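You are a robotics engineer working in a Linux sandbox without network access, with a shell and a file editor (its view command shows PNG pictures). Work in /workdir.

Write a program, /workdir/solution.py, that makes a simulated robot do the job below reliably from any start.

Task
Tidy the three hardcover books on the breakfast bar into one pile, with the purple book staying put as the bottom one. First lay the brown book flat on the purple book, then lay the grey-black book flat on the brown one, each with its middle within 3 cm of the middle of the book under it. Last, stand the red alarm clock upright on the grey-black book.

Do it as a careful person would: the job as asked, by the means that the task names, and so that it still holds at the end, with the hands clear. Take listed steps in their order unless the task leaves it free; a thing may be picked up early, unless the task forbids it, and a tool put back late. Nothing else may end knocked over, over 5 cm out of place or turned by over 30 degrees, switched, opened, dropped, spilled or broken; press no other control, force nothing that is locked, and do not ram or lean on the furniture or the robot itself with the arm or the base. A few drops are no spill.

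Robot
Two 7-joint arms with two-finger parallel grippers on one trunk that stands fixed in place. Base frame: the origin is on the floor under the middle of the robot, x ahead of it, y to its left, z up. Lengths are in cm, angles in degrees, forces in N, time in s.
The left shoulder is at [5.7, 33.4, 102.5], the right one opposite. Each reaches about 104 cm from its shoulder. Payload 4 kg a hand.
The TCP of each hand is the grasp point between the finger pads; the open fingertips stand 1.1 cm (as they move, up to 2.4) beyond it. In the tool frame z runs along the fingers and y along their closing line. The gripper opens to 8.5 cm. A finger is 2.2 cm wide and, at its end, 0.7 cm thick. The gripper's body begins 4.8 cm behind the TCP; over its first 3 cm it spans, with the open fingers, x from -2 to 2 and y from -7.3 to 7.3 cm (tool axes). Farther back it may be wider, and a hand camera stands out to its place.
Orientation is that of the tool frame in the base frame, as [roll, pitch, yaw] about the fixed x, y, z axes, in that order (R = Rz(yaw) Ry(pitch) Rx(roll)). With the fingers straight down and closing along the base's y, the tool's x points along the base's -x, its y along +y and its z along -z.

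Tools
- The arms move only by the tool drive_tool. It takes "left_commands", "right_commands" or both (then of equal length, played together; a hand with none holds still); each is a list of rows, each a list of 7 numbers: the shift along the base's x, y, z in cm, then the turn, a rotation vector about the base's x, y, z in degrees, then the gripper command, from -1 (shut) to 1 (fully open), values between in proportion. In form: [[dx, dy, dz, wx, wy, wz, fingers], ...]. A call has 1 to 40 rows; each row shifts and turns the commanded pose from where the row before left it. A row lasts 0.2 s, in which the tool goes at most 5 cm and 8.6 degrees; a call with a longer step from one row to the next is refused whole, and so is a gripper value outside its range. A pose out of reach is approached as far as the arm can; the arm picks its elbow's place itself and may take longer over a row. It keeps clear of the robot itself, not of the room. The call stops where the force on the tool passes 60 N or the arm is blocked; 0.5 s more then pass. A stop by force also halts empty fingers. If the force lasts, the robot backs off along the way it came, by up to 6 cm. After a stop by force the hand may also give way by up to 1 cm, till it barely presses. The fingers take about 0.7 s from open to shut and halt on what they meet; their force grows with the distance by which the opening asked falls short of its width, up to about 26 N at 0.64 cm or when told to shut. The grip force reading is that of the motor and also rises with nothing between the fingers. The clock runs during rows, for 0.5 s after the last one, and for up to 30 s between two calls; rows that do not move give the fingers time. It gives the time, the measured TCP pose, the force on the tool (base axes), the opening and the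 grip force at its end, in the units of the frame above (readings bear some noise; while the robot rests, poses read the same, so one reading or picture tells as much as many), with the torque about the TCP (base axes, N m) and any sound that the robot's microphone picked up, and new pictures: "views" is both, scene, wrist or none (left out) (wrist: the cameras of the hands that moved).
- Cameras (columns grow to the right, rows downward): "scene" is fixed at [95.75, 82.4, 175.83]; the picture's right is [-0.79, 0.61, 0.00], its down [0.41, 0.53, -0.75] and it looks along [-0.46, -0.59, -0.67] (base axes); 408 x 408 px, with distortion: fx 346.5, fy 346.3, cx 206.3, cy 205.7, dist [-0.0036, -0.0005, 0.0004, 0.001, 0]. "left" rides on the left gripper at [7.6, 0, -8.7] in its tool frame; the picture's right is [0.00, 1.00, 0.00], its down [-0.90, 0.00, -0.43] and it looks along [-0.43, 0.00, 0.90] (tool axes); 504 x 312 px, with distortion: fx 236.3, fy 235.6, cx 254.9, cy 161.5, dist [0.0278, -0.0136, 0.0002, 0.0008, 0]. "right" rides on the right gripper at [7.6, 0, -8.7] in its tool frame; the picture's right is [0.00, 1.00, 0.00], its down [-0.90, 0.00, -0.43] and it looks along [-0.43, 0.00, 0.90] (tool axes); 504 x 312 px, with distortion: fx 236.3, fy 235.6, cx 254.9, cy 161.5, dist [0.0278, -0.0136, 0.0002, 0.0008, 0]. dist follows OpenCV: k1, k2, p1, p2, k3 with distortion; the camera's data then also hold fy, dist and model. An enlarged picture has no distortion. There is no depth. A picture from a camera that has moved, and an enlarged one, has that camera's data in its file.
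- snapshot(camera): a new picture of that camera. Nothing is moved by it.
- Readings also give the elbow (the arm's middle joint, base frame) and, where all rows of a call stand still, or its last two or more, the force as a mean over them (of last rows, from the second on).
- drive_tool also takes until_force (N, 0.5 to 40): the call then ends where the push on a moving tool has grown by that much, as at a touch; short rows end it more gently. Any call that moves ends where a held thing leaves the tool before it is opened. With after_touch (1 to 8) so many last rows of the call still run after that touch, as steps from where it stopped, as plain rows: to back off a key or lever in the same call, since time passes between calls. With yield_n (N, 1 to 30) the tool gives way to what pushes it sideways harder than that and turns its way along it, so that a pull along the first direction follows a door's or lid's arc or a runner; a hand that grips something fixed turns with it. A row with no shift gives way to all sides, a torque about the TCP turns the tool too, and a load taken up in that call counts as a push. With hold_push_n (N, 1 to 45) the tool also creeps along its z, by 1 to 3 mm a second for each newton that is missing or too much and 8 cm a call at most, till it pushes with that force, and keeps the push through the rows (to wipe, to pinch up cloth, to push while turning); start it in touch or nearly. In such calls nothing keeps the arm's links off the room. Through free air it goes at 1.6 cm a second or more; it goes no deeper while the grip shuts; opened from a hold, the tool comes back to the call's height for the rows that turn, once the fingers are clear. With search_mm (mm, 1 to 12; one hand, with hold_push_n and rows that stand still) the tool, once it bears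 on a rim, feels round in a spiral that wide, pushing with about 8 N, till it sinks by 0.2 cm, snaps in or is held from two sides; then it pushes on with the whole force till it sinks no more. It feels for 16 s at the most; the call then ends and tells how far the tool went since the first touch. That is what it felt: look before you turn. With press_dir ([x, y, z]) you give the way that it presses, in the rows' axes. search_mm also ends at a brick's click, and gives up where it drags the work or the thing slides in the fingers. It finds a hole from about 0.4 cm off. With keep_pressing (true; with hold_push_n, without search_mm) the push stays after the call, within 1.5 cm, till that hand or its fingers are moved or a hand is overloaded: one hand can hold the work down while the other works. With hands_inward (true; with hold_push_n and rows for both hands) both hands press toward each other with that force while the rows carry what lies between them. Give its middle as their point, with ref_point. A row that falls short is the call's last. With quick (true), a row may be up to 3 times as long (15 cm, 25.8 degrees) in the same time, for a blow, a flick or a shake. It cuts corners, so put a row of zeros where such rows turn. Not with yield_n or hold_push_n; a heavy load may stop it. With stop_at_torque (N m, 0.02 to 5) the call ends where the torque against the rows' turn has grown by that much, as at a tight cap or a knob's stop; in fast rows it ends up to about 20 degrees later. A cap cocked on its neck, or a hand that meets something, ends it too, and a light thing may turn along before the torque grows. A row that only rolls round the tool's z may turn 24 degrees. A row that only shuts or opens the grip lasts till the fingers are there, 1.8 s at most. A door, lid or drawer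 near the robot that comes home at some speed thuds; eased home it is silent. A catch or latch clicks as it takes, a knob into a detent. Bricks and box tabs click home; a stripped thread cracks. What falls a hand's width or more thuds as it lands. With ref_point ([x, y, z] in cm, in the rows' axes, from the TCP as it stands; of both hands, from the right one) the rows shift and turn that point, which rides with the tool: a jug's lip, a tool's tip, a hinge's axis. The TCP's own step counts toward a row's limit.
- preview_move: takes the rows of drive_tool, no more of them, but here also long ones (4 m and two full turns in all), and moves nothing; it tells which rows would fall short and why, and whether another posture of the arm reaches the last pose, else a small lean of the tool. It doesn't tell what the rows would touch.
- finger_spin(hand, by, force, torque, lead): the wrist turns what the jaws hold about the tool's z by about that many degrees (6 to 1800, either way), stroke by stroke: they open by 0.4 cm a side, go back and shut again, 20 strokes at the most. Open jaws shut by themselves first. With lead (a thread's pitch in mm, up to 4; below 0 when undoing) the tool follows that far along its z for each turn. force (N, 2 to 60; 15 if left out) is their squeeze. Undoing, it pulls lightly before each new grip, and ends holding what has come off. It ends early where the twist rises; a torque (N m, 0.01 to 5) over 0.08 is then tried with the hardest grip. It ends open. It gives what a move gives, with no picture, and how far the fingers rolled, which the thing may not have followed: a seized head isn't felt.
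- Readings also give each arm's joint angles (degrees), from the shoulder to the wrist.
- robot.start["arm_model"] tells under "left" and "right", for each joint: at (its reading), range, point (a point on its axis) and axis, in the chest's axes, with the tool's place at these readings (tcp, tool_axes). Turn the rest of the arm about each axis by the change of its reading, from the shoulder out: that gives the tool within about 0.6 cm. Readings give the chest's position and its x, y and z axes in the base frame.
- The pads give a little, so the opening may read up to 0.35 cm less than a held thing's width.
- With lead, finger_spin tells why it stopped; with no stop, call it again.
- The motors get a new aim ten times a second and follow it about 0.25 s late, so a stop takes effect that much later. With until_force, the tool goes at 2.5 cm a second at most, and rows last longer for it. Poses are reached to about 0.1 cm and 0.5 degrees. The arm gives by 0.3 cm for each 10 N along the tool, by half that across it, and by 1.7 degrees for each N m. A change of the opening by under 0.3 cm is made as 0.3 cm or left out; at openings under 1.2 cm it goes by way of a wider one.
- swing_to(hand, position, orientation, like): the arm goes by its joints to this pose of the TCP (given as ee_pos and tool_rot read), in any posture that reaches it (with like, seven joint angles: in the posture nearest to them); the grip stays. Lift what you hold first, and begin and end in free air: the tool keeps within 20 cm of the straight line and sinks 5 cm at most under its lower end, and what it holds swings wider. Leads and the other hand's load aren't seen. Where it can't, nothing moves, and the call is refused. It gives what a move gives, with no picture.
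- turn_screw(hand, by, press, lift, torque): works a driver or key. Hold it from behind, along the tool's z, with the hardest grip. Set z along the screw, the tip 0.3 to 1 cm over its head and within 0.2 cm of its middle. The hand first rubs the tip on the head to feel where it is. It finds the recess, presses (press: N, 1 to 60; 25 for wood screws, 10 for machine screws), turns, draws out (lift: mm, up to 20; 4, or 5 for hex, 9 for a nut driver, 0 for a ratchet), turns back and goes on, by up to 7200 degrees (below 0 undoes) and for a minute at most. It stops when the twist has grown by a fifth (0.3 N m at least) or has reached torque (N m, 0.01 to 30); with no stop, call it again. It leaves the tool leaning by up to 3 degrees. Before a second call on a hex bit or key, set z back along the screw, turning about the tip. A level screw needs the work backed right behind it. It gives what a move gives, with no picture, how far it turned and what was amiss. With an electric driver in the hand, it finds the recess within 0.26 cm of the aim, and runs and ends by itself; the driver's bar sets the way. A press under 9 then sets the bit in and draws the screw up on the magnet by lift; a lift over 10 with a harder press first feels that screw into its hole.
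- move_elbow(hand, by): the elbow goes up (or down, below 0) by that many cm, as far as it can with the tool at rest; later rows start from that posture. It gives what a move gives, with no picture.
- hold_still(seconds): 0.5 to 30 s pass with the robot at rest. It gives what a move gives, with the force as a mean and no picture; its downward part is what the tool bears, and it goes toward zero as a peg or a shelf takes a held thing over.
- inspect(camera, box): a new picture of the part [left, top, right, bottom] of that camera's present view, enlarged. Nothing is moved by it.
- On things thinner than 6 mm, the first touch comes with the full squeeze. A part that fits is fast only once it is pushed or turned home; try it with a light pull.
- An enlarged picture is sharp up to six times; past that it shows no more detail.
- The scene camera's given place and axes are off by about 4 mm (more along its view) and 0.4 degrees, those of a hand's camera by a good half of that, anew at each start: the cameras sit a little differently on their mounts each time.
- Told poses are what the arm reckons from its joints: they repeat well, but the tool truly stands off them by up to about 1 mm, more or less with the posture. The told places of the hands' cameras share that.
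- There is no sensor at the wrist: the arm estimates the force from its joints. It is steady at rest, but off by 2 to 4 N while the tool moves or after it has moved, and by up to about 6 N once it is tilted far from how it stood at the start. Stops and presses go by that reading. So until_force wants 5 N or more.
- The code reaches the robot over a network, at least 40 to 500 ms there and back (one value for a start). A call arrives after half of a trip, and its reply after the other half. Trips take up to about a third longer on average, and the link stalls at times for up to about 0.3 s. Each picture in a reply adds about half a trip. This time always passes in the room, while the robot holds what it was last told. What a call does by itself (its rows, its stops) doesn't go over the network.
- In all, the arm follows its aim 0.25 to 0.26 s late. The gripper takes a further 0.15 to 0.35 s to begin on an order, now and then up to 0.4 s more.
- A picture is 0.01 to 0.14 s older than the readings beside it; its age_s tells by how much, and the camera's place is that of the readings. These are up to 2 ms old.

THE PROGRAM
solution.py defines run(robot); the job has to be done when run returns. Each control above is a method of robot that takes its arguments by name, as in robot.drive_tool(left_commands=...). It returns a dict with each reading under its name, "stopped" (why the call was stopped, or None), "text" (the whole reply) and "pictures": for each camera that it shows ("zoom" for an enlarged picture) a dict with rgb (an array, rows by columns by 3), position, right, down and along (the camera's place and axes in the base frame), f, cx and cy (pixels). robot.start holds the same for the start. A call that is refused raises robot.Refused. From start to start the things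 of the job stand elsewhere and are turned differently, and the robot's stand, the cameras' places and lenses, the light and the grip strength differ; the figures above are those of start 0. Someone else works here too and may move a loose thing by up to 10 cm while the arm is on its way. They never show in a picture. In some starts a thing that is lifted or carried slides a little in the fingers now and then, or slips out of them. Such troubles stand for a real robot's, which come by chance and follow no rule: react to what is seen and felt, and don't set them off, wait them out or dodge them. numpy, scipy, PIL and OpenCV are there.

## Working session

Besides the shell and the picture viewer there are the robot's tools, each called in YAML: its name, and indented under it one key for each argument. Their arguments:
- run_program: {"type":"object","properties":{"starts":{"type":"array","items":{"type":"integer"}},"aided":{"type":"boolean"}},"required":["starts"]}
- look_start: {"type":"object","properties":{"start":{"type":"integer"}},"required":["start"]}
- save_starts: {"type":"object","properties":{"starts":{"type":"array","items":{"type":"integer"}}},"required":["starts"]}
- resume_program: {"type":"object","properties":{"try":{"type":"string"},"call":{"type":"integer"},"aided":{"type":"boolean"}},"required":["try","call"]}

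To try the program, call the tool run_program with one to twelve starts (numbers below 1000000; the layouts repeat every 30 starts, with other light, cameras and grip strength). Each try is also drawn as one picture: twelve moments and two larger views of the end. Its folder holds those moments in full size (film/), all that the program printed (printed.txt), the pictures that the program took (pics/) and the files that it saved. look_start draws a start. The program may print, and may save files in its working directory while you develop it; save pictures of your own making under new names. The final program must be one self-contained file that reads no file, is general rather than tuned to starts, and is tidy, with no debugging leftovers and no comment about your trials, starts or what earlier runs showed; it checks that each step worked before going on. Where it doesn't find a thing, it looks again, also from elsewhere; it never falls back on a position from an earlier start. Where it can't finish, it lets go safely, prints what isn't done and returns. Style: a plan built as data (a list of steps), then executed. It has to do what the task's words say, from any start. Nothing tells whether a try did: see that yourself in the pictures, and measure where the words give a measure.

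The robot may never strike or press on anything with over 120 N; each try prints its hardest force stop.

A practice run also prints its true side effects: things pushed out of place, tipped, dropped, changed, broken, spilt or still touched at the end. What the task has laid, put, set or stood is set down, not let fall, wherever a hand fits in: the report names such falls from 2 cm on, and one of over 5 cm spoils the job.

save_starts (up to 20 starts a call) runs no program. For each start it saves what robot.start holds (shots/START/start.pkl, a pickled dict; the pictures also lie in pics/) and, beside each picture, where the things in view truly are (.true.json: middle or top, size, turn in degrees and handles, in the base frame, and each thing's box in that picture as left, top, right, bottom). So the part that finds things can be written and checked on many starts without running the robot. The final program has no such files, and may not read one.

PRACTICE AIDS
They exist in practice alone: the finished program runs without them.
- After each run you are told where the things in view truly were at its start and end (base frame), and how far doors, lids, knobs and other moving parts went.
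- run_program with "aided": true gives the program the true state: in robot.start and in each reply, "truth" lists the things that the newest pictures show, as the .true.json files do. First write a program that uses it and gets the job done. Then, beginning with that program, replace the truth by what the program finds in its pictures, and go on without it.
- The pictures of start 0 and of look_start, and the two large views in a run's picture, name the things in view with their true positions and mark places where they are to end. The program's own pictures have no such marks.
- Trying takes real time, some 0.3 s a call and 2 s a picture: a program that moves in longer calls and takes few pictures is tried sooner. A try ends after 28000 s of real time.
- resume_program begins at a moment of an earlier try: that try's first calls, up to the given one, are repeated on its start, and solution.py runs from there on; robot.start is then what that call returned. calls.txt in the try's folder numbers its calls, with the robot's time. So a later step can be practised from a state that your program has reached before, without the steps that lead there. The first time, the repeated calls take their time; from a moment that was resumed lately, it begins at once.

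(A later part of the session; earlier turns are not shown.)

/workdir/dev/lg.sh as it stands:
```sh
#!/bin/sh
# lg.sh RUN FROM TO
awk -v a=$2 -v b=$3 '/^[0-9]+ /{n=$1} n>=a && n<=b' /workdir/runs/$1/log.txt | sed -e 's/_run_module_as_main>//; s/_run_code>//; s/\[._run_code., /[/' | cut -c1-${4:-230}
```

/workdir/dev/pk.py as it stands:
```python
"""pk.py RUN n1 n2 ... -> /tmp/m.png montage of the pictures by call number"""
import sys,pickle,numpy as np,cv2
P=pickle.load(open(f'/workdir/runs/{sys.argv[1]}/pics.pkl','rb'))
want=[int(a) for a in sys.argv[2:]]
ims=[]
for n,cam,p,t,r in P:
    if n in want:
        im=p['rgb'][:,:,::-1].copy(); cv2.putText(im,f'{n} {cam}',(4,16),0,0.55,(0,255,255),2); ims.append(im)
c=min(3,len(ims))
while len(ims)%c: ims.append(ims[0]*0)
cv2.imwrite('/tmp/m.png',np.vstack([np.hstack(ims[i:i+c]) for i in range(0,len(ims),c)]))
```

run_program:
  starts: [30,35,16]
  aided: true

```text
start 30: the program ran to its end; ended at 299 s after 182 calls; force stops 0; side effects: none; picture: runs/026_start30/film.png
truly, at the start (base frame, cm): book middle [71.8, 34.5, 93.2], turned -46.0 degrees; book middle [71.5, 7.6, 93.0], turned 0.0 degrees; book middle [71.0, -22.0, 93.1], turned 0.0 degrees; alarm clock middle [87.0, 17.7, 99.1], turned 49.0 degrees
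truly, at the end (base frame, cm): book middle [71.8, 7.4, 96.1], turned 25.0 degrees; book middle [71.5, 7.6, 93.0], turned -3.0 degrees; book middle [72.3, 8.2, 99.4], turned 24.0 degrees; alarm clock middle [72.3, 9.1, 108.6], turned 50.0 degrees
truly, parts that move: kitchen scale tare button slides from 0 (shut) to 2 (open) mm: -0 at the start, -0 to -0 on the way, -0 at the end
X brown 3.0
X grey-black 6.0
X brown -7.0
X grey-black -9.0
Done: the books are piled and the clock stands on them.

start 35: the program ran to its end; ended at 79 s after 42 calls; force stops 0; side effects: none; picture: runs/026_start35/film.png
truly, at the start (base frame, cm): book middle [61.8, 34.5, 93.2], turned -46.0 degrees; book middle [61.5, 7.6, 93.0], turned 0.0 degrees; book middle [61.0, -22.0, 93.1], turned 0.0 degrees; alarm clock middle [75.9, -10.4, 99.1], turned 165.0 degrees
truly, at the end (base frame, cm): book middle [61.9, 31.8, 93.2], turned -43.0 degrees; book middle [61.5, 7.6, 93.0], turned 0.0 degrees; book middle [60.9, -15.7, 93.1], turned 0.0 degrees; alarm clock middle [75.9, -10.4, 99.1], turned 165.0 degrees
truly, parts that move: kitchen scale tare button slides from 0 (shut) to 2 (open) mm: -0 at the start, -0 to -0 on the way, -0 at the end
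X brown 3.0
X grey-black 6.0
Traceback (most recent call last):
  File "solution.py", line 1217, in run
    try: _run(p)
         ~~~~^^^
  File "solution.py", line 1229, in _run
    stand_back(sc); sc.survey()
                    ~~~~~~~~~^^
  File "solution.py", line 713, in survey
    raise Trouble("not to be seen: " + ", ".join(missing))
<run_path>.Trouble: not to be seen: purple book

start 16: the program ran to its end; ended at 328 s after 186 calls; force stops 0; side effects: none; picture: runs/026_start16/film.png
truly, at the start (base frame, cm): book middle [71.8, 24.5, 93.2], turned -46.0 degrees; book middle [71.5, -2.4, 93.0], turned 0.0 degrees; book middle [71.0, -32.0, 93.1], turned 0.0 degrees; alarm clock middle [86.7, 9.4, 99.1], turned 157.0 degrees
truly, at the end (base frame, cm): book middle [71.8, -2.1, 96.1], turned 4.0 degrees; book middle [71.5, -1.8, 93.0], turned 2.0 degrees; book middle [72.0, -2.3, 99.4], turned 4.0 degrees; alarm clock middle [72.5, -2.2, 108.6], turned 126.0 degrees
truly, parts that move: kitchen scale tare button slides from 0 (shut) to 2 (open) mm: -0 at the start, -0 to -0 on the way, -0 at the end
X brown 3.0
X grey-black 6.0
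X brown -7.0
X grey-black -9.0
Done: the books are piled and the clock stands on them.
```

```bash
cd /workdir; sh dev/lg.sh 026_start35 9 50 230; python3 dev/pk.py 026_start35 22 23 34 35 38 39
```

```text
9 t=20.9 survey>views_from>take_posts left n=1 p=[53.52, 27.83, 124.04] r=[179.9, -30.0, 0.3] F=[-2.7, 0.3, 0.1] gap=8.52 q=[4, 2, -5, 76, 5, 72, -10] 
9 t=20.9 survey>views_from>take_posts right n=1 p=[53.59, -12.25, 124.03] r=[-180.0, -29.8, 0.2] F=[-1.0, -0.2, 1.1] gap=8.52 q=[19, 12, -19, 66, 21, 79, -36] 
10 snap left ['survey', 'views_from', 'view'] 
11 snap right ['survey', 'views_from', 'view'] 
      clock True [ 75.49 -10.63  91.5 ] [165.52   0.68   1.  ] err (array([-0.41, -0.23,  0.1 ]), 1)
      book grey-black True [ 60.99 -21.78  94.7 ] [0.2 0.  0. ] err [-0.01  0.22  0.  ]
      book brown True [61.78 34.44 94.9 ] [0. 0. 0.] err [-0.02 -0.06  0.  ]
      book purple True [61.46  7.89 94.4 ] [-0.1  0.   0. ] err [-0.04  0.29 -0.05]
## X brown 3.0
12 t=24.6 slide_book>move right n=3 p=[53.59, -22.17, 124.02] r=[-157.5, -27.9, -10.8] F=[-1.9, 0.4, 1.9] gap=8.52 q=[-6, 2, -9, 79, -16, 68, -6] 
13 t=27.5 slide_book>move left n=12 p=[53.84, 44.7, 110.33] r=[180.0, -20.0, 90.4] F=[-0.2, -0.3, 1.1] gap=8.52 q=[4, 23, 9, 70, 16, 86, -87] 
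14 t=28.9 slide_book>move left n=4 p=[61.83, 48.08, 100.9] r=[-179.9, -20.0, 90.2] F=[-1.3, 0.4, 1.0] gap=8.52 q=[0, 37, 10, 65, 14, 77, -86] 
15 t=32.2 slide_book>feel left n=13 p=[61.82, 48.06, 94.64] r=[-180.0, -20.0, 90.2] F=[-0.8, -0.8, 1.9] gap=8.52 q=[0, 39, 8, 72, 16, 68, -89] 
16 t=34.6 slide_book>feel left n=9 p=[61.82, 43.99, 94.86] r=[179.9, -20.1, 90.4] F=[-1.2, 2.7, 3.6] gap=8.52 q=[4, 39, 9, 72, 16, 69, -94] 
17 t=35.4 slide_book>move left n=1 p=[61.8, 44.41, 94.61] r=[180.0, -20.0, 90.2] F=[0.0, -1.6, 0.5] gap=8.52 q=[4, 39, 8, 72, 16, 69, -93] 
18 t=36.4 slide_book>move left n=2 p=[61.84, 44.43, 100.98] r=[180.0, -20.0, 90.2] F=[-0.6, -0.2, 0.3] gap=8.52 q=[4, 36, 9, 65, 15, 78, -90] 
19 t=38.3 stand_back left n=7 p=[61.79, 41.75, 111.39] r=[180.0, -20.0, 90.2] F=[-1.5, -0.2, -0.4] gap=8.52 q=[6, 36, 10, 47, 14, 96, -86] 
20 t=42.1 survey>views_from>take_posts left n=12 p=[53.67, 27.82, 124.09] r=[-179.6, -30.1, -0.4] F=[-1.4, -0.1, 0.5] gap=8.52 q=[4, 3, -6, 76, 6, 72, -10] 
20 t=42.1 survey>views_from>take_posts right n=12 p=[53.56, -12.02, 123.91] r=[-179.8, -30.4, -0.1] F=[-0.7, -0.9, 2.2] gap=8.52 q=[27, 10, -8, 67, 18, 77, -35] 
21 snap left ['survey', 'views_from', 'view'] TRUTH brown=[61.9, 31.8, 93.2] yaw-43.0 tilt90 z[91.5, 94.9]
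22 snap right ['survey', 'views_from', 'view'] 
      clock True [ 75.53 -10.58  91.5 ] [164.89   0.69   1.  ] err (array([-0.37, -0.18,  0.1 ]), 0)
      book grey-black True [ 61.04 -21.78  94.7 ] [0.3 0.  0. ] err [0.04 0.22 0.  ]
      book brown True [61.86 31.87 94.9 ] [0.4 0.  0. ] err [-0.04  0.07  0.  ]
      book purple True [61.49  7.76 94.4 ] [-0.  0.  0.] err [-0.01  0.16 -0.05]
## X grey-black 6.0
23 t=44.5 slide_book>move left n=3 p=[53.68, 37.71, 124.05] r=[157.4, -28.0, 10.8] F=[-1.0, -0.1, 0.6] gap=8.52 q=[-28, 6, -5, 75, -28, 78, 19] 
24 t=48.9 slide_book>move right n=12 p=[52.98, -40.84, 108.52] r=[-179.7, -40.1, 89.9] F=[-1.4, -1.9, 0.5] gap=8.52 q=[-50, 40, -42, 64, -13, 94, 104] 
25 t=51.0 slide_book>move right n=4 p=[60.9, -34.54, 100.83] r=[-179.7, -40.2, 89.8] F=[-1.0, -0.8, 0.9] gap=8.52 q=[-39, 49, -40, 62, -11, 84, 100] 
26 t=54.7 slide_book>feel right n=15 p=[60.89, -34.52, 93.65] r=[-179.7, -40.2, 89.8] F=[-2.1, -0.6, 2.0] gap=8.52 q=[-39, 53, -39, 68, -10, 75, 104] 
27 t=58.3 slide_book>feel right n=15 p=[60.91, -27.24, 93.67] r=[-179.7, -40.1, 89.8] F=[-0.6, -4.9, 0.2] gap=8.52 q=[-34, 51, -40, 74, -11, 68, 100] 
28 t=59.1 slide_book>move right n=1 p=[60.91, -27.85, 93.62] r=[-179.7, -40.2, 89.9] F=[-1.1, 0.4, 0.8] gap=8.52 q=[-35, 51, -40, 74, -11, 68, 100] 
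29 t=60.8 slide_book>move right n=2 p=[60.96, -27.89, 100.79] r=[-179.7, -40.2, 89.9] F=[-1.9, -1.2, 1.1] gap=8.52 q=[-34, 46, -40, 67, -12, 77, 96] 
30 t=62.6 stand_back right n=6 p=[61.0, -33.07, 109.97] r=[-179.8, -40.1, 89.9] F=[-1.1, -0.4, -2.6] gap=8.52 q=[-35, 45, -40, 51, -12, 95, 93] 
31 t=66.0 survey>views_from>take_posts left n=12 p=[53.53, 27.75, 123.96] r=[179.9, -30.2, 0.0] F=[-0.9, -1.0, 0.2] gap=8.52 q=[-7, 3, -17, 76, 6, 72, -10] 
31 t=66.0 survey>views_from>take_posts right n=12 p=[53.48, -12.16, 123.97] r=[179.9, -29.8, 0.2] F=[-0.8, -0.7, 1.1] gap=8.52 q=[25, 11, -10, 66, 19, 78, -34] 
32 snap left ['survey', 'views_from', 'view'] TRUTH grey-black=[60.9, -15.7, 93.1] yaw0.0 tilt90 z[91.5, 94.7]
33 snap right ['survey', 'views_from', 'view'] 
      clock True [ 75.46 -10.63  91.5 ] [164.76   0.68   1.  ] err (array([-0.44, -0.23,  0.1 ]), 0)
      book grey-black True [ 60.89 -15.5   94.7 ] [0.6 0.  0. ] err [-0.01  0.2   0.  ]
      book brown True [61.82 31.84 94.9 ] [0.5 0.  0. ] err [-0.08  0.04  0.  ]
      book purple False [61.49  7.76 94.4 ] [-0.  0.  0.] err [-0.01  0.16 -0.05]
34 t=69.8 survey>views_from>take_posts left n=3 p=[53.6, 37.75, 124.04] r=[179.9, -45.0, 0.0] F=[-1.3, 0.4, 1.0] gap=8.52 q=[-16, -7, -4, 94, -12, 49, 16] 
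34 t=69.8 survey>views_from>take_posts right n=3 p=[53.7, -22.25, 124.03] r=[-179.7, -45.2, -0.3] F=[-1.6, 0.1, 1.8] gap=8.52 q=[17, -5, -5, 92, 19, 51, -28] 
35 t=71.3 survey>views_from>take_posts left n=4 p=[41.6, 45.73, 126.97] r=[179.9, -45.1, 0.0] F=[-1.1, 0.1, 1.5] gap=8.52 q=[-18, -18, 15, 96, -21, 64, 36] 
36 t=73.5 views_from>take_posts>swing left n=0 p=[41.57, 45.78, 126.99] r=[179.7, -45.0, 0.1] F=[-1.0, -0.1, 0.1] gap=8.52 q=[14, -23, 30, 96, -2, 61, 19] 
37 t=75.0 survey>views_from>take_posts left n=4 p=[53.61, 37.67, 123.89] r=[-179.8, -44.9, -0.1] F=[-2.1, -0.3, 1.7] gap=8.52 q=[15, -8, 21, 95, -2, 48, 8] 
38 snap left ['survey', 'views_from', 'view'] 
39 snap right ['survey', 'views_from', 'view'] 
      clock True [ 75.69 -10.52  91.5 ] [162.32   0.79   1.  ] err (array([-0.21, -0.12,  0.1 ]), -3)
      book grey-black True [ 60.88 -15.63  94.7 ] [0. 0. 0.] err [-0.02  0.07  0.  ]
      book brown True [61.93 31.9  94.9 ] [0.3 0.  0. ] err [0.03 0.1  0.  ]
      book purple False [61.49  7.76 94.4 ] [-0.  0.  0.] err [-0.01  0.16 -0.05]
40 t=78.6 survey>views_from>take_posts left n=4 p=[53.49, 24.87, 124.07] r=[-179.9, -20.3, 0.2] F=[-1.6, 0.3, 0.8] gap=8.52 q=[21, 10, 12, 63, 2, 87, -10] 
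40 t=78.6 survey>views_from>take_posts right n=4 p=[53.52, -9.25, 124.13] r=[179.7, -20.3, -0.1] F=[-0.4, -0.1, 1.2] gap=8.52 q=[27, 21, -10, 49, 16, 94, -33] 
41 snap left ['survey', 'views_from', 'view'] 
42 snap right ['survey', 'views_from', 'view'] 
      clock True [ 75.37 -10.47  91.5 ] [164.61   0.74   1.  ] err (array([-0.53, -0.07,  0.1 ]), 0)
      book grey-black True [ 60.85 -15.55  94.7 ] [0.3 0.  0. ] err [-0.05  0.15  0.  ]
      book brown True [61.81 31.79 94.9 ] [0.1 0.  0. ] err [-0.09 -0.01  0.  ]
      book purple False [61.49  7.76 94.4 ] [-0.  0.  0.] err [-0.01  0.16 -0.05]
Traceback (most recent call last):
  File "solution.py", line 1217, in run
    try: _run(p)
         ~~~~^^^
  File "solution.py", line 1229, in _run
    stand_back(sc); sc.survey()
                    ~~~~~~~~~^^
  File "solution.py", line 713, in survey
    raise Trouble("not to be seen: " + ", ".join(missing))
<run_path>.Trouble: not to be seen: purple book
```

```bash
cd /workdir; sh dev/lg.sh 026_start30 12 200 210 | grep -v '^      \(book\|clock\)' | grep -v 'snap.*\] $' | cut -c1-200 | head -150
```

```text
12 t=25.0 slide_book>move right n=3 p=[63.44, -21.97, 123.84] r=[-157.2, -27.6, -11.2] F=[-1.8, -1.1, -1.1] gap=8.53 q=[-10, 17, -19, 63, -9, 69, -11] 
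13 t=27.9 slide_book>move left n=12 p=[64.1, 43.48, 109.49] r=[-179.9, -29.6, 90.0] F=[-0.7, -0.1, 1.8] gap=8.53 q=[11, 40, 17, 48, 18, 93, -87] 
14 t=29.3 slide_book>move left n=4 p=[72.09, 48.53, 100.87] r=[-179.9, -29.9, 90.2] F=[-0.7, 0.3, 1.8] gap=8.53 q=[4, 56, 17, 32, 16, 91, -84] 
15 t=32.5 slide_book>feel left n=13 p=[72.14, 48.51, 94.61] r=[-180.0, -29.9, 90.2] F=[0.9, -0.5, 2.6] gap=8.53 q=[5, 57, 17, 42, 16, 81, -88] 
16 t=34.9 slide_book>feel left n=9 p=[72.11, 44.3, 94.89] r=[179.8, -30.0, 90.3] F=[0.3, 3.0, 5.7] gap=8.53 q=[9, 57, 18, 41, 16, 83, -91] 
17 t=35.7 slide_book>move left n=1 p=[72.09, 44.76, 94.61] r=[180.0, -29.9, 90.2] F=[0.7, -1.3, 1.8] gap=8.53 q=[9, 57, 18, 42, 16, 82, -91] 
18 t=36.8 slide_book>move left n=2 p=[72.1, 44.81, 100.78] r=[180.0, -29.9, 90.2] F=[0.2, 0.5, 1.7] gap=8.53 q=[8, 56, 18, 32, 15, 92, -87] 
19 t=38.4 stand_back left n=7 p=[72.07, 41.18, 107.07] r=[179.9, -29.9, 90.2] F=[0.0, -0.3, 1.1] gap=8.53 q=[6, 64, 18, 2, 15, 114, -82] 
      >> left hand out of reach, approached as far as the arm can: row 5 (row 5: joint 4 at its end (1 is at the shoulder); short by 0.8 cm and 0.0 degrees)
20 t=40.6 stand_back left n=8 p=[72.05, 41.2, 107.04] r=[179.9, -29.9, 90.2] F=[0.0, -0.4, 1.2] gap=8.53 q=[6, 64, 18, 2, 15, 114, -82] 
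21 t=44.6 survey>views_from>take_posts left n=12 p=[63.43, 28.0, 123.9] r=[-179.7, -29.9, 0.1] F=[-0.6, 0.6, 1.4] gap=8.53 q=[6, 16, -1, 59, 4, 75, -7] 
21 t=44.6 survey>views_from>take_posts right n=12 p=[63.34, -12.05, 124.02] r=[-180.0, -30.3, -0.2] F=[-1.0, 0.2, -1.6] gap=8.53 q=[20, 24, -14, 48, 21, 82, -29] 
22 snap left ['survey', 'views_from', 'view'] TRUTH brown=[71.9, 32.0, 93.2] yaw-44.0 tilt90 z[91.5, 94.9]
## X grey-black 6.0
24 t=46.8 slide_book>move left n=3 p=[63.44, 37.71, 124.06] r=[157.3, -28.1, 10.8] F=[-0.8, -0.5, 2.3] gap=8.53 q=[-20, 19, -2, 58, -26, 79, 13] 
25 t=49.9 slide_book>move right n=12 p=[61.36, -41.47, 108.63] r=[179.5, -40.6, 90.4] F=[-1.9, 1.1, 1.4] gap=8.53 q=[-43, 56, -61, 40, 6, 103, 91] 
26 t=52.0 slide_book>move right n=4 p=[69.39, -35.19, 100.95] r=[179.9, -40.3, 89.9] F=[-1.8, 0.7, -1.7] gap=8.53 q=[-31, 65, -56, 31, 9, 98, 90] 
27 t=56.3 slide_book>feel right n=15 p=[69.42, -35.1, 93.8] r=[179.9, -40.3, 89.9] F=[-3.4, 0.7, 0.4] gap=8.53 q=[-34, 68, -57, 41, 11, 88, 92] 
28 t=59.9 slide_book>feel right n=15 p=[69.46, -27.73, 93.78] r=[179.9, -40.2, 89.9] F=[-3.0, -1.7, 0.8] gap=8.53 q=[-30, 66, -57, 49, 10, 79, 87] 
29 t=60.7 slide_book>move right n=1 p=[69.4, -28.37, 93.69] r=[180.0, -40.3, 89.9] F=[-3.2, 1.4, 0.2] gap=8.53 q=[-31, 66, -57, 48, 10, 80, 88] 
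30 t=62.4 slide_book>move right n=2 p=[69.45, -28.48, 100.94] r=[179.9, -40.3, 89.9] F=[-3.2, 1.0, 0.7] gap=8.53 q=[-28, 62, -57, 40, 8, 89, 85] 
31 t=65.9 stand_back right n=6 p=[69.2, -33.61, 110.18] r=[179.8, -40.1, 90.2] F=[-3.2, 0.4, -0.5] gap=8.53 q=[-18, 65, -68, 2, 23, 118, 86] 
32 t=70.0 survey>views_from>take_posts left n=12 p=[63.34, 27.74, 124.03] r=[179.9, -29.9, 0.4] F=[-0.2, 0.4, 2.3] gap=8.53 q=[6, 16, -1, 59, 4, 75, -8] 
32 t=70.0 survey>views_from>take_posts right n=12 p=[63.54, -12.16, 123.88] r=[-179.9, -30.0, -0.4] F=[-1.6, 0.3, -0.7] gap=8.53 q=[9, 28, -39, 47, 36, 86, -36] 
33 t=71.5 survey>views_from>take_posts right n=4 p=[51.53, -20.16, 126.87] r=[-179.8, -30.1, -0.4] F=[-0.6, 0.2, -1.0] gap=8.53 q=[-12, 6, -41, 68, 18, 80, -27] 
34 t=73.8 views_from>take_posts>swing right n=0 p=[51.39, -20.26, 126.99] r=[179.9, -30.1, 0.0] F=[-0.2, -0.6, -1.9] gap=8.53 q=[12, 4, -12, 69, 13, 79, -23] 
35 t=75.2 survey>views_from>take_posts right n=4 p=[63.37, -12.22, 124.01] r=[179.9, -30.0, 0.0] F=[-2.0, -0.1, -1.1] gap=8.53 q=[20, 24, -12, 48, 20, 82, -28] 
36 snap left ['survey', 'views_from', 'view'] TRUTH grey-black=[70.9, -16.2, 93.1] yaw0.0 tilt90 z[91.5, 94.7]
## X brown -7.0
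38 t=77.3 slide_book>move right n=3 p=[63.28, -22.33, 123.96] r=[-157.0, -27.8, -11.0] F=[-2.2, -0.2, -2.8] gap=8.53 q=[-9, 16, -16, 63, -11, 69, -10] 
39 t=80.5 slide_book>move left n=12 p=[64.1, 24.06, 109.17] r=[179.6, -34.9, -89.6] F=[0.4, 0.1, 2.0] gap=8.53 q=[-18, 43, -23, 48, -19, 92, 89] 
40 t=81.9 slide_book>move left n=4 p=[72.09, 18.32, 100.95] r=[179.4, -34.9, -89.5] F=[-0.7, 0.6, 2.2] gap=8.53 q=[-8, 58, -21, 33, -17, 90, 86] 
41 t=85.1 slide_book>feel left n=13 p=[72.08, 18.4, 95.87] r=[179.9, -35.0, -89.6] F=[-0.6, 0.7, 4.0] gap=8.53 q=[-9, 58, -22, 42, -17, 81, 90] STOP  the force on the tool changed by as much as 
42 t=85.9 slide_book>move left n=1 p=[72.05, 17.54, 95.89] r=[179.8, -35.0, -89.7] F=[0.6, 2.2, 2.6] gap=8.53 q=[-9, 58, -22, 42, -17, 81, 89] 
43 t=86.9 slide_book>move left n=2 p=[72.04, 17.66, 100.91] r=[179.8, -34.9, -89.6] F=[1.0, 0.2, 2.5] gap=8.53 q=[-8, 57, -22, 34, -17, 88, 86] 
44 t=88.7 stand_back left n=6 p=[71.94, 22.28, 108.89] r=[179.9, -35.0, -89.6] F=[0.2, 0.8, 3.0] gap=8.53 q=[-6, 64, -21, 2, -17, 113, 80] 
      >> left hand out of reach, approached as far as the arm can: row 6 (row 6: joint 4 at its end (1 is at the shoulder); short by 1.5 cm and 0.0 degrees)
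45 t=90.9 stand_back left n=8 p=[71.92, 22.27, 108.9] r=[179.8, -35.0, -89.6] F=[0.2, 1.1, 3.2] gap=8.53 q=[-6, 64, -21, 2, -17, 113, 80] 
46 t=94.3 survey>views_from>take_posts left n=12 p=[63.46, 27.62, 124.01] r=[179.8, -30.0, 0.1] F=[-0.8, -0.6, 2.8] gap=8.53 q=[11, 16, 7, 59, 1, 75, -5] 
46 t=94.3 survey>views_from>take_posts right n=12 p=[63.35, -12.34, 124.0] r=[-179.9, -29.9, -0.3] F=[0.0, 0.3, -0.5] gap=8.53 q=[20, 24, -12, 48, 20, 82, -28] 
## X grey-black -9.0
49 t=97.1 slide_book>move right n=3 p=[63.37, -22.28, 123.94] r=[-157.2, -28.0, -11.1] F=[-1.2, -0.3, -0.6] gap=8.53 q=[-9, 16, -16, 63, -10, 69, -10] 
50 t=100.1 slide_book>move left n=12 p=[63.37, 4.19, 107.34] r=[-179.8, -50.0, -90.3] F=[0.0, 1.5, 1.8] gap=8.53 q=[-7, 42, -25, 63, -35, 70, 90] 
51 t=101.5 slide_book>move left n=4 p=[71.47, -3.44, 100.88] r=[-180.0, -50.0, -90.2] F=[0.2, 1.5, 3.1] gap=8.53 q=[5, 59, -22, 39, -32, 72, 83] 
52 t=104.8 slide_book>feel left n=16 p=[71.49, -3.42, 95.89] r=[-180.0, -50.1, -90.0] F=[-0.2, 0.8, 3.4] gap=8.53 q=[4, 62, -22, 44, -32, 67, 88] STOP  the force on the tool changed by as much as 
53 t=105.6 slide_book>move left n=1 p=[71.45, -2.71, 95.88] r=[-179.9, -50.1, -90.1] F=[0.4, -0.9, 1.4] gap=8.53 q=[3, 61, -23, 45, -32, 66, 89] 
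54 t=106.5 slide_book>move left n=2 p=[71.47, -2.69, 100.92] r=[-179.8, -49.9, -90.1] F=[0.4, 1.5, 1.0] gap=8.53 q=[4, 59, -22, 40, -31, 72, 84] 
55 t=108.5 stand_back left n=7 p=[71.44, 3.42, 109.03] r=[-179.9, -50.0, -90.1] F=[-0.1, -0.1, 1.2] gap=8.53 q=[0, 56, -22, 31, -30, 84, 79] 
56 t=112.4 survey>views_from>take_posts left n=12 p=[63.43, 27.71, 124.11] r=[-180.0, -30.3, 0.0] F=[0.2, 0.0, 1.7] gap=8.53 q=[12, 16, 7, 59, 1, 74, -5] 
56 t=112.4 survey>views_from>take_posts right n=12 p=[63.38, -12.46, 124.07] r=[-179.9, -29.9, -0.3] F=[-0.5, -0.5, -0.8] gap=8.53 q=[20, 24, -12, 48, 20, 82, -28] 
59 t=115.4 first_look>views_from>take_posts left n=4 p=[54.01, 22.02, 123.9] r=[179.9, -38.0, 0.1] F=[-0.3, 0.6, 1.5] gap=8.53 q=[23, 0, 2, 84, 14, 61, -23] 
59 t=115.4 first_look>views_from>take_posts right n=4 p=[53.98, -21.93, 123.89] r=[-180.0, -37.8, 0.3] F=[0.2, 0.3, -2.2] gap=8.53 q=[10, 0, -11, 83, 14, 62, -23] 
62 t=117.4 first_look>views_from>take_posts left n=4 p=[63.98, 27.84, 123.95] r=[-179.9, -29.6, -0.1] F=[0.7, 0.8, 2.6] gap=8.53 q=[12, 17, 8, 58, 0, 76, -5] 
62 t=117.4 first_look>views_from>take_posts right n=4 p=[63.98, -12.09, 124.04] r=[179.7, -30.2, 0.1] F=[-0.3, -0.4, -0.4] gap=8.53 q=[20, 25, -12, 46, 20, 82, -28] 
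65 t=118.6 survey>views_from>take_posts left n=1 p=[63.37, 27.84, 124.05] r=[179.9, -30.4, 0.1] F=[0.3, -0.2, 1.7] gap=8.53 q=[12, 16, 8, 60, 0, 74, -5] 
65 t=118.6 survey>views_from>take_posts right n=1 p=[63.43, -12.19, 124.03] r=[-179.7, -30.0, -0.2] F=[0.0, -0.1, -1.0] gap=8.53 q=[20, 24, -13, 48, 20, 82, -28] 
## Next: lay the brown book on the purple book
68 t=122.0 lay_book>slide_book>move right n=3 p=[63.39, -22.41, 124.0] r=[-157.1, -28.2, -11.1] F=[-1.8, 1.3, -1.1] gap=8.53 q=[-10, 16, -17, 63, -10, 69, -10] 
69 t=123.7 lay_book>slide_book>move left n=6 p=[76.75, 32.26, 109.18] r=[-179.9, -35.2, 0.0] F=[-0.1, 0.3, 1.6] gap=8.53 q=[4, 31, 6, 66, -4, 48, 2] 
70 t=125.1 lay_book>slide_book>move left n=3 p=[82.44, 32.33, 100.96] r=[-179.9, -35.2, 0.1] F=[0.2, -0.1, 2.3] gap=8.53 q=[3, 42, 6, 62, -5, 41, 3] 
71 t=128.3 lay_book>slide_book>feel left n=13 p=[82.48, 32.32, 94.87] r=[-179.9, -35.2, 0.0] F=[-0.2, 0.6, 3.5] gap=8.53 q=[4, 45, 6, 68, -8, 32, 4] 
72 t=130.1 lay_book>slide_book>feel left n=6 p=[80.09, 32.25, 95.12] r=[180.0, -35.5, 0.1] F=[3.5, 0.6, 3.9] gap=8.53 q=[4, 41, 6, 75, -8, 29, 5] 
73 t=130.9 lay_book>slide_book>move left n=1 p=[80.54, 32.32, 94.84] r=[-179.9, -35.2, 0.0] F=[0.7, 0.7, 1.9] gap=8.53 q=[4, 42, 6, 73, -8, 30, 5] 
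74 t=131.8 lay_book>slide_book>move left n=2 p=[80.5, 32.31, 101.07] r=[-179.9, -35.2, 0.1] F=[-0.7, 0.5, 1.5] gap=8.53 q=[4, 39, 7, 67, -7, 39, 4] 
75 t=133.6 stand_back left n=6 p=[75.93, 32.26, 110.58] r=[-179.9, -35.2, 0.0] F=[0.4, -0.9, 1.7] gap=8.53 q=[5, 30, 8, 66, -5, 49, 3] 
76 t=136.0 survey>views_from>take_posts left n=5 p=[63.47, 27.69, 123.97] r=[179.8, -30.2, 0.2] F=[-0.2, 0.9, 1.3] gap=8.53 q=[12, 16, 9, 60, 0, 74, -5] 
76 t=136.0 survey>views_from>take_posts right n=5 p=[63.49, -12.45, 124.06] r=[179.9, -30.2, -0.3] F=[-1.3, 0.3, -3.0] gap=8.53 q=[20, 24, -12, 48, 20, 82, -29] 
77 snap left ['survey', 'views_from', 'view'] TRUTH brown=[71.5, 32.0, 93.2] yaw-39.0 tilt90 z[91.5, 94.9]
## Next: lay the brown book on the purple book
79 t=137.7 lay_book>move left n=2 p=[63.51, 22.43, 124.01] r=[179.9, -30.2, 0.2] F=[0.7, 1.0, 2.3] gap=8.53 q=[19, 18, 8, 57, 4, 76, -12] 
80 t=141.3 lay_book>take_book>move right n=15 p=[56.16, 28.05, 93.36] r=[89.7, -0.3, 115.8] F=[-3.8, 0.6, -2.4] gap=5.84 q=[70, 64, 8, 88, 135, 65, -76] 
82 t=142.5 lay_book>take_book>move right n=2 p=[59.87, 29.74, 93.29] r=[89.8, -0.2, 115.2] F=[-2.1, 0.3, -4.4] gap=5.84 q=[67, 66, 8, 80, 135, 60, -73] 
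84 t=145.0 lay_book>take_book>feel right n=8 p=[63.39, 31.39, 93.3] r=[89.8, -0.2, 115.2] F=[-3.2, 0.4, -4.3] gap=5.84 q=[64, 69, 9, 72, 135, 55, -70] 
85 t=147.7 lay_book>take_book>open_to right n=4 p=[63.44, 31.44, 93.22] r=[90.1, -0.3, 115.2] F=[-2.7, 0.4, -4.3] gap=3.36 q=[64, 69, 9, 72, 135, 55, -70] 
86 t=148.9 lay_book>take_book>move right n=3 p=[61.69, 31.44, 93.43] r=[90.8, -0.6, 115.2] F=[-1.6, -0.4, -9.7] gap=3.36 q=[66, 68, 8, 75, 134, 56, -70] 
87 t=151.9 lay_book>take_book>open_to right n=4 p=[61.71, 31.43, 93.36] r=[90.6, -0.5, 115.2] F=[-2.3, 0.0, -2.9] gap=5.84 q=[66, 68, 8, 74, 133, 56, -70] 
88 snap left ['lay_book', 'take_book', 'view'] TRUTH brown=[69.8, 32.1, 93.2] yaw-21.0 tilt90 z[91.5, 94.9]
89 t=153.4 lay_book>take_book>feel right n=4 p=[63.3, 31.8, 93.38] r=[90.0, -0.1, 115.1] F=[-3.1, -0.7, -3.6] gap=5.84 q=[65, 69, 8, 72, 134, 55, -69] 
90 t=156.1 lay_book>take_book>open_to right n=4 p=[63.36, 31.89, 93.3] r=[90.8, -0.2, 115.1] F=[-2.5, -0.4, -4.0] gap=3.36 q=[64, 69, 8, 71, 134, 54, -68] 
91 t=157.3 bring_book>carry>move right n=1 p=[63.34, 31.83, 94.16] r=[90.0, -0.4, 115.2] F=[-3.0, 1.0, -10.3] gap=3.36 q=[64, 68, 8, 72, 134, 54, -69] 
92 t=158.2 bring_book>carry>move right n=1 p=[63.3, 31.18, 94.87] r=[90.1, -0.3, 115.2] F=[-2.2, 1.8, -10.6] gap=3.36 q=[64, 67, 8, 74, 134, 54, -69] 
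93 t=159.4 bring_book>carry>move right n=3 p=[63.33, 31.15, 98.2] r=[90.2, -0.4, 115.2] F=[-1.6, -0.4, -9.1] gap=3.36 q=[64, 63, 8, 74, 134, 53, -67] 
94 snap left ['bring_book', 'aim_book', 'view'] TRUTH brown=[69.9, 31.4, 98.2] yaw92.0 tilt90 z[96.4, 100.0]
95 t=160.4 bring_book>carry>move right n=1 p=[62.55, 31.23, 98.2] r=[90.2, -0.4, 115.2] F=[-3.1, 0.5, -9.7] gap=3.36 q=[65, 63, 8, 75, 133, 53, -67] 
96 t=162.3 bring_book>carry>move right n=3 p=[62.57, 27.18, 98.17] r=[90.1, -0.4, 115.2] F=[-2.6, 1.0, -11.0] gap=3.36 q=[63, 60, 8, 84, 138, 57, -73] 
97 t=165.9 bring_book>carry>move right n=14 p=[62.59, 7.22, 98.27] r=[90.1, -0.3, 115.3] F=[-1.4, -0.4, -10.4] gap=3.36 q=[51, 51, 11, 117, 161, 76, -94] 
98 t=166.9 bring_book>carry>move right n=2 p=[61.06, 7.15, 98.24] r=[89.9, -0.3, 115.4] F=[-1.6, -0.7, -11.8] gap=3.36 q=[52, 51, 10, 119, 160, 78, -94] 
99 snap left ['bring_book', 'aim_book', 'view'] TRUTH brown=[67.6, 7.4, 98.3] yaw60.0 tilt90 z[96.5, 100.0]
100 t=169.9 lay_book>set_down>feel right n=10 p=[61.09, 7.19, 96.1] r=[89.8, 0.2, 115.3] F=[-1.7, -0.4, -6.3] gap=3.36 q=[52, 54, 11, 119, 159, 80, -95] STOP  the force on the tool changed by as much 
101 t=171.1 lay_book>set_down>feel right n=3 p=[61.01, 7.17, 95.93] r=[88.8, 0.7, 115.3] F=[-4.4, -1.1, 0.8] gap=3.36 q=[52, 56, 11, 118, 159, 82, -95] 
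102 t=174.5 lay_book>open_to right n=4 p=[61.01, 7.18, 95.82] r=[89.9, -0.4, 115.2] F=[-2.4, 0.9, -4.2] gap=5.4 q=[52, 55, 10, 119, 159, 80, -95] 
103 t=176.0 lay_book>move right n=4 p=[55.69, 4.67, 95.33] r=[89.9, -0.4, 115.3] F=[-2.0, 0.3, -3.4] gap=5.4 q=[54, 55, 8, 128, 156, 90, -98] 
104 t=176.8 stand_back right n=1 p=[55.72, 4.66, 95.31] r=[89.9, -0.4, 115.3] F=[-2.0, 0.4, -3.4] gap=5.4 q=[54, 55, 8, 128, 156, 90, -98] 
105 t=180.5 stand_back right n=15 p=[63.49, -12.48, 123.91] r=[-179.6, -30.0, -0.2] F=[0.2, 0.1, -1.2] gap=5.4 q=[16, 25, -20, 48, 24, 82, -30] 
106 t=181.5 survey>views_from>take_posts left n=2 p=[63.48, 27.62, 124.01] r=[179.8, -30.1, 0.1] F=[0.1, -1.0, 1.5] gap=8.53 q=[12, 16, 8, 59, 0, 75, -5] 
106 t=181.5 survey>views_from>take_posts right n=2 p=[63.43, -12.39, 124.12] r=[179.8, -30.3, 0.1] F=[0.3, 0.4, -1.1] gap=8.53 q=[17, 25, -20, 48, 24, 82, -30] 
107 snap left ['survey', 'views_from', 'view'] TRUTH brown=[67.7, 7.4, 96.1] yaw0.0 tilt90 z[94.4, 97.8]
## Next: centre the brown book on the purple book
109 t=183.4 centre_book>slide_book>move right n=3 p=[63.29, -22.19, 124.15] r=[-157.7, -28.2, -10.9] F=[-1.0, 0.4, -1.5] gap=8.53 q=[-14, 17, -25, 63, -6, 69, -13] 
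110 t=186.2 centre_book>slide_book>move left n=7 p=[51.28, 7.74, 111.48] r=[-179.9, -39.9, 0.2] F=[0.0, 1.8, 3.2] gap=8.53 q=[44, 8, -1, 98, 37, 49, -64] 
111 t=188.1 centre_book>slide_book>move left n=3 p=[57.61, 7.73, 103.78] r=[-179.9, -39.8, 0.2] F=[0.2, 0.5, 2.4] gap=8.53 q=[40, 18, 3, 100, 41, 36, -67] 
112 t=191.7 centre_book>slide_book>feel left n=15 p=[57.6, 7.71, 96.76] r=[-179.8, -39.8, 0.1] F=[0.4, 0.4, 2.9] gap=8.53 q=[45, 24, 9, 107, 51, 26, -80] 
113 t=194.5 centre_book>slide_book>feel left n=11 p=[62.76, 7.73, 96.81] r=[-179.8, -39.8, 0.1] F=[-4.5, -0.5, 3.1] gap=8.53 q=[38, 28, 6, 99, 46, 26, -72] 
114 t=195.3 centre_book>slide_book>move left n=1 p=[62.13, 7.82, 96.78] r=[-179.9, -39.8, 0.2] F=[0.3, 0.9, 2.4] gap=8.53 q=[39, 27, 6, 100, 47, 26, -73] 
115 t=197.0 centre_book>slide_book>move left n=2 p=[62.14, 7.71, 103.77] r=[-179.9, -39.8, 0.2] F=[0.1, 0.1, 2.4] gap=8.53 q=[35, 22, 0, 94, 39, 36, -61] 
116 t=199.0 stand_back left n=7 p=[56.95, 7.71, 112.91] r=[-179.9, -39.8, 0.2] F=[-0.8, 0.3, 1.1] gap=8.53 q=[37, 13, -3, 89, 33, 50, -55] 
117 t=201.5 survey>views_from>take_posts left n=6 p=[63.41, 27.58, 124.1] r=[-180.0, -30.2, -0.2] F=[0.4, -0.2, 2.3] gap=8.53 q=[7, 16, 0, 59, 4, 75, -7] 
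117 t=201.5 survey>views_from>take_posts right n=6 p=[63.44, -12.31, 124.01] r=[179.8, -30.2, 0.0] F=[-0.4, -0.8, -2.1] gap=8.53 q=[17, 25, -19, 48, 24, 82, -30] 
118 snap left ['survey', 'views_from', 'view'] TRUTH brown=[71.8, 7.4, 96.1] yaw22.0 tilt90 z[94.4, 97.8]
## Next: lay the grey-black book on the brown book
120 t=203.3 lay_book>move right n=2 p=[63.49, -6.73, 124.01] r=[179.7, -30.2, -0.1] F=[-0.2, 0.0, -2.2] gap=8.53 q=[25, 30, -18, 39, 27, 87, -34] 
121 t=206.7 lay_book>take_book>move left n=14 p=[55.6, -16.33, 93.17] r=[-89.9, -0.1, -90.1] F=[0.8, 0.8, 3.6] gap=5.65 q=[74, 64, 8, 88, 104, 75, -65] 
123 t=208.0 lay_book>take_book>move left n=2 p=[59.55, -16.61, 93.1] r=[-90.1, 0.0, -90.5] F=[0.8, 1.7, 2.9] gap=5.65 q=[71, 65, 10, 84, 107, 71, -64] 
125 t=210.5 lay_book>take_book>feel left n=8 p=[63.65, -16.61, 93.14] r=[-90.1, 0.0, -90.5] F=[0.2, 1.3, 3.6] gap=5.65 q=[67, 67, 11, 80, 109, 68, -62] 
126 t=213.3 lay_book>take_book>open_to left n=4 p=[63.62, -16.61, 93.11] r=[-90.1, 0.0, -90.6] F=[0.7, 1.0, 3.7] gap=3.15 q=[67, 67, 11, 80, 109, 68, -62] 
127 t=214.7 lay_book>take_book>move left n=4 p=[61.41, -16.61, 93.18] r=[-90.5, 0.1, -90.6] F=[0.2, 1.7, 0.4] gap=3.15 q=[69, 66, 10, 83, 108, 69, -63] 
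128 t=216.4 lay_book>take_book>open_to left n=4 p=[61.48, -16.54, 93.29] r=[-90.1, 0.3, -90.5] F=[0.5, 0.7, 3.0] gap=5.65 q=[69, 66, 10, 82, 108, 69, -63] 
129 snap right ['lay_book', 'take_book', 'view'] TRUTH grey-black=[68.7, -16.2, 93.1] yaw0.0 tilt90 z[91.5, 94.7]
130 t=218.2 lay_book>take_book>feel left n=5 p=[63.49, -16.39, 93.16] r=[-90.1, 0.4, -90.5] F=[-0.3, 1.2, 3.8] gap=5.65 q=[68, 66, 11, 81, 109, 68, -62] 
131 t=220.2 lay_book>take_book>open_to left n=4 p=[63.44, -16.44, 93.08] r=[-90.2, 0.3, -90.9] F=[1.1, 0.8, 4.9] gap=3.15 q=[68, 66, 11, 81, 109, 68, -63] 
132 t=222.0 bring_book>carry>move left n=6 p=[63.5, -16.39, 101.41] r=[-90.1, 0.0, -90.9] F=[1.2, 1.2, -1.7] gap=3.15 q=[67, 57, 11, 83, 108, 65, -56] 
133 snap right ['bring_book', 'aim_book', 'view'] TRUTH grey-black=[68.8, -16.1, 101.4] yaw-61.0 tilt90 z[99.7, 103.1]
134 t=223.0 bring_book>carry>move left n=1 p=[63.48, -16.41, 101.43] r=[-90.0, 0.0, -90.9] F=[0.6, 0.9, -1.6] gap=3.15 q=[67, 57, 11, 83, 108, 65, -56] 
135 t=224.6 bring_book>carry>move left n=5 p=[63.47, -10.13, 101.47] r=[-90.1, 0.2, -90.6] F=[0.4, -0.1, -1.8] gap=3.15 q=[66, 53, 12, 95, 114, 66, -65] 
136 t=227.8 bring_book>carry>move left n=13 p=[63.4, 7.76, 101.44] r=[-90.1, 0.0, -90.3] F=[1.2, -0.7, -1.3] gap=3.15 q=[55, 46, 16, 123, 136, 73, -90] 
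137 t=228.6 bring_book>carry>move left n=1 p=[61.95, 7.78, 101.4] r=[-90.1, 0.0, -90.4] F=[1.0, 0.7, -1.4] gap=3.15 q=[56, 45, 15, 125, 134, 75, -90] 
138 snap right ['bring_book', 'aim_book', 'view'] TRUTH grey-black=[67.2, 8.1, 101.4] yaw-67.0 tilt90 z[99.8, 103.1]
139 t=231.1 lay_book>set_down>feel left n=10 p=[61.96, 7.79, 99.92] r=[-90.0, 0.0, -90.3] F=[-0.5, 0.6, 1.2] gap=3.15 q=[56, 48, 15, 125, 134, 76, -92] STOP  the force on the tool changed by as much a
140 t=232.6 lay_book>set_down>feel left n=5 p=[61.92, 7.8, 99.84] r=[-89.7, 0.0, -90.3] F=[-0.6, 0.9, 2.0] gap=3.15 q=[56, 48, 15, 125, 134, 77, -92] STOP  the force on the tool changed by as much as 
141 t=234.3 lay_book>open_to left n=4 p=[61.96, 7.82, 99.83] r=[-90.0, 0.1, -90.3] F=[0.1, 0.9, 3.5] gap=5.25 q=[56, 48, 15, 125, 134, 76, -92] 
142 t=235.7 lay_book>move left n=3 p=[55.99, 7.76, 99.82] r=[-90.0, 0.0, -90.4] F=[0.6, 2.5, 3.8] gap=5.25 q=[61, 47, 12, 132, 127, 82, -94] 
143 t=236.5 stand_back left n=1 p=[55.82, 7.82, 99.8] r=[-90.0, 0.1, -90.3] F=[0.7, 1.3, 3.9] gap=5.25 q=[61, 47, 12, 132, 127, 82, -94] 
144 t=239.9 stand_back left n=14 p=[63.41, 27.64, 124.03] r=[179.7, -30.2, -0.1] F=[-0.1, 0.1, 2.7] gap=5.25 q=[4, 16, -5, 59, 5, 75, -8] 
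145 t=241.4 survey>views_from>take_posts left n=2 p=[63.43, 27.66, 124.0] r=[-179.8, -29.9, 0.1] F=[-0.2, -0.2, 2.4] gap=8.53 q=[4, 17, -5, 58, 6, 75, -9] 
145 t=241.4 survey>views_from>take_posts right n=2 p=[63.43, -12.32, 124.02] r=[179.8, -30.2, 0.0] F=[-0.9, 1.4, -1.9] gap=8.53 q=[17, 25, -18, 48, 24, 82, -30] 
146 snap left ['survey', 'views_from', 'view'] TRUTH grey-black=[67.2, 8.1, 99.4] yaw10.0 tilt90 z[97.8, 101.0]
## Next: centre the grey-black book on the brown book
148 t=243.7 centre_book>slide_book>move right n=3 p=[63.47, -22.36, 124.0] r=[-157.2, -27.8, -11.1] F=[-1.4, 1.0, -1.3] gap=8.53 q=[-14, 17, -24, 62, -7, 69, -12] 
149 t=245.7 centre_book>slide_book>move left n=7 p=[51.24, 8.26, 114.76] r=[-179.9, -40.1, 0.7] F=[0.1, 1.6, 2.7] gap=8.53 q=[32, 7, -14, 94, 37, 55, -61] 
150 t=246.9 centre_book>slide_book>move left n=3 p=[57.75, 8.45, 107.02] r=[-179.9, -39.9, 0.7] F=[0.1, 0.6, 2.1] gap=8.53 q=[30, 16, -10, 97, 42, 42, -65] 
151 t=250.5 centre_book>slide_book>feel left n=15 p=[57.72, 8.4, 100.01] r=[180.0, -40.0, 0.6] F=[0.4, -0.3, 3.6] gap=8.53 q=[34, 21, -5, 105, 53, 33, -79] 
152 t=253.7 centre_book>slide_book>feel left n=13 p=[63.95, 8.39, 100.04] r=[-179.9, -39.9, 0.6] F=[-2.8, 0.8, 1.8] gap=8.53 q=[29, 27, -6, 95, 48, 33, -70] 
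153 t=254.4 centre_book>slide_book>move left n=1 p=[63.33, 8.43, 100.0] r=[-180.0, -40.0, 0.7] F=[0.7, 1.1, 0.9] gap=8.53 q=[29, 26, -6, 96, 49, 33, -71] 
154 t=255.4 centre_book>slide_book>move left n=2 p=[63.22, 8.37, 107.01] r=[-180.0, -39.9, 0.6] F=[1.0, 1.3, 2.1] gap=8.53 q=[26, 22, -11, 88, 40, 43, -59] 
155 t=257.2 stand_back left n=6 p=[58.13, 8.38, 116.17] r=[-180.0, -40.0, 0.7] F=[-0.1, 0.0, 2.1] gap=8.53 q=[27, 14, -14, 83, 34, 56, -53] 
156 t=259.0 survey>views_from>take_posts left n=6 p=[63.5, 27.62, 124.05] r=[179.7, -30.1, -0.1] F=[1.2, -0.7, 2.6] gap=8.53 q=[-2, 17, -14, 58, 9, 75, -10] 
156 t=259.0 survey>views_from>take_posts right n=6 p=[63.38, -12.35, 124.05] r=[-179.8, -30.5, -0.2] F=[-0.5, -0.1, -1.8] gap=8.53 q=[17, 24, -18, 49, 23, 82, -30] 
157 snap left ['survey', 'views_from', 'view'] TRUTH grey-black=[72.3, 8.2, 99.4] yaw24.0 tilt90 z[97.8, 101.0]
## Next: stand the alarm clock on the grey-black book
159 t=261.2 stand_clock>move right n=3 p=[63.43, -22.35, 124.01] r=[-157.1, -28.2, -11.1] F=[-1.5, 1.0, -1.5] gap=8.53 q=[-14, 17, -24, 63, -7, 68, -12] 
```

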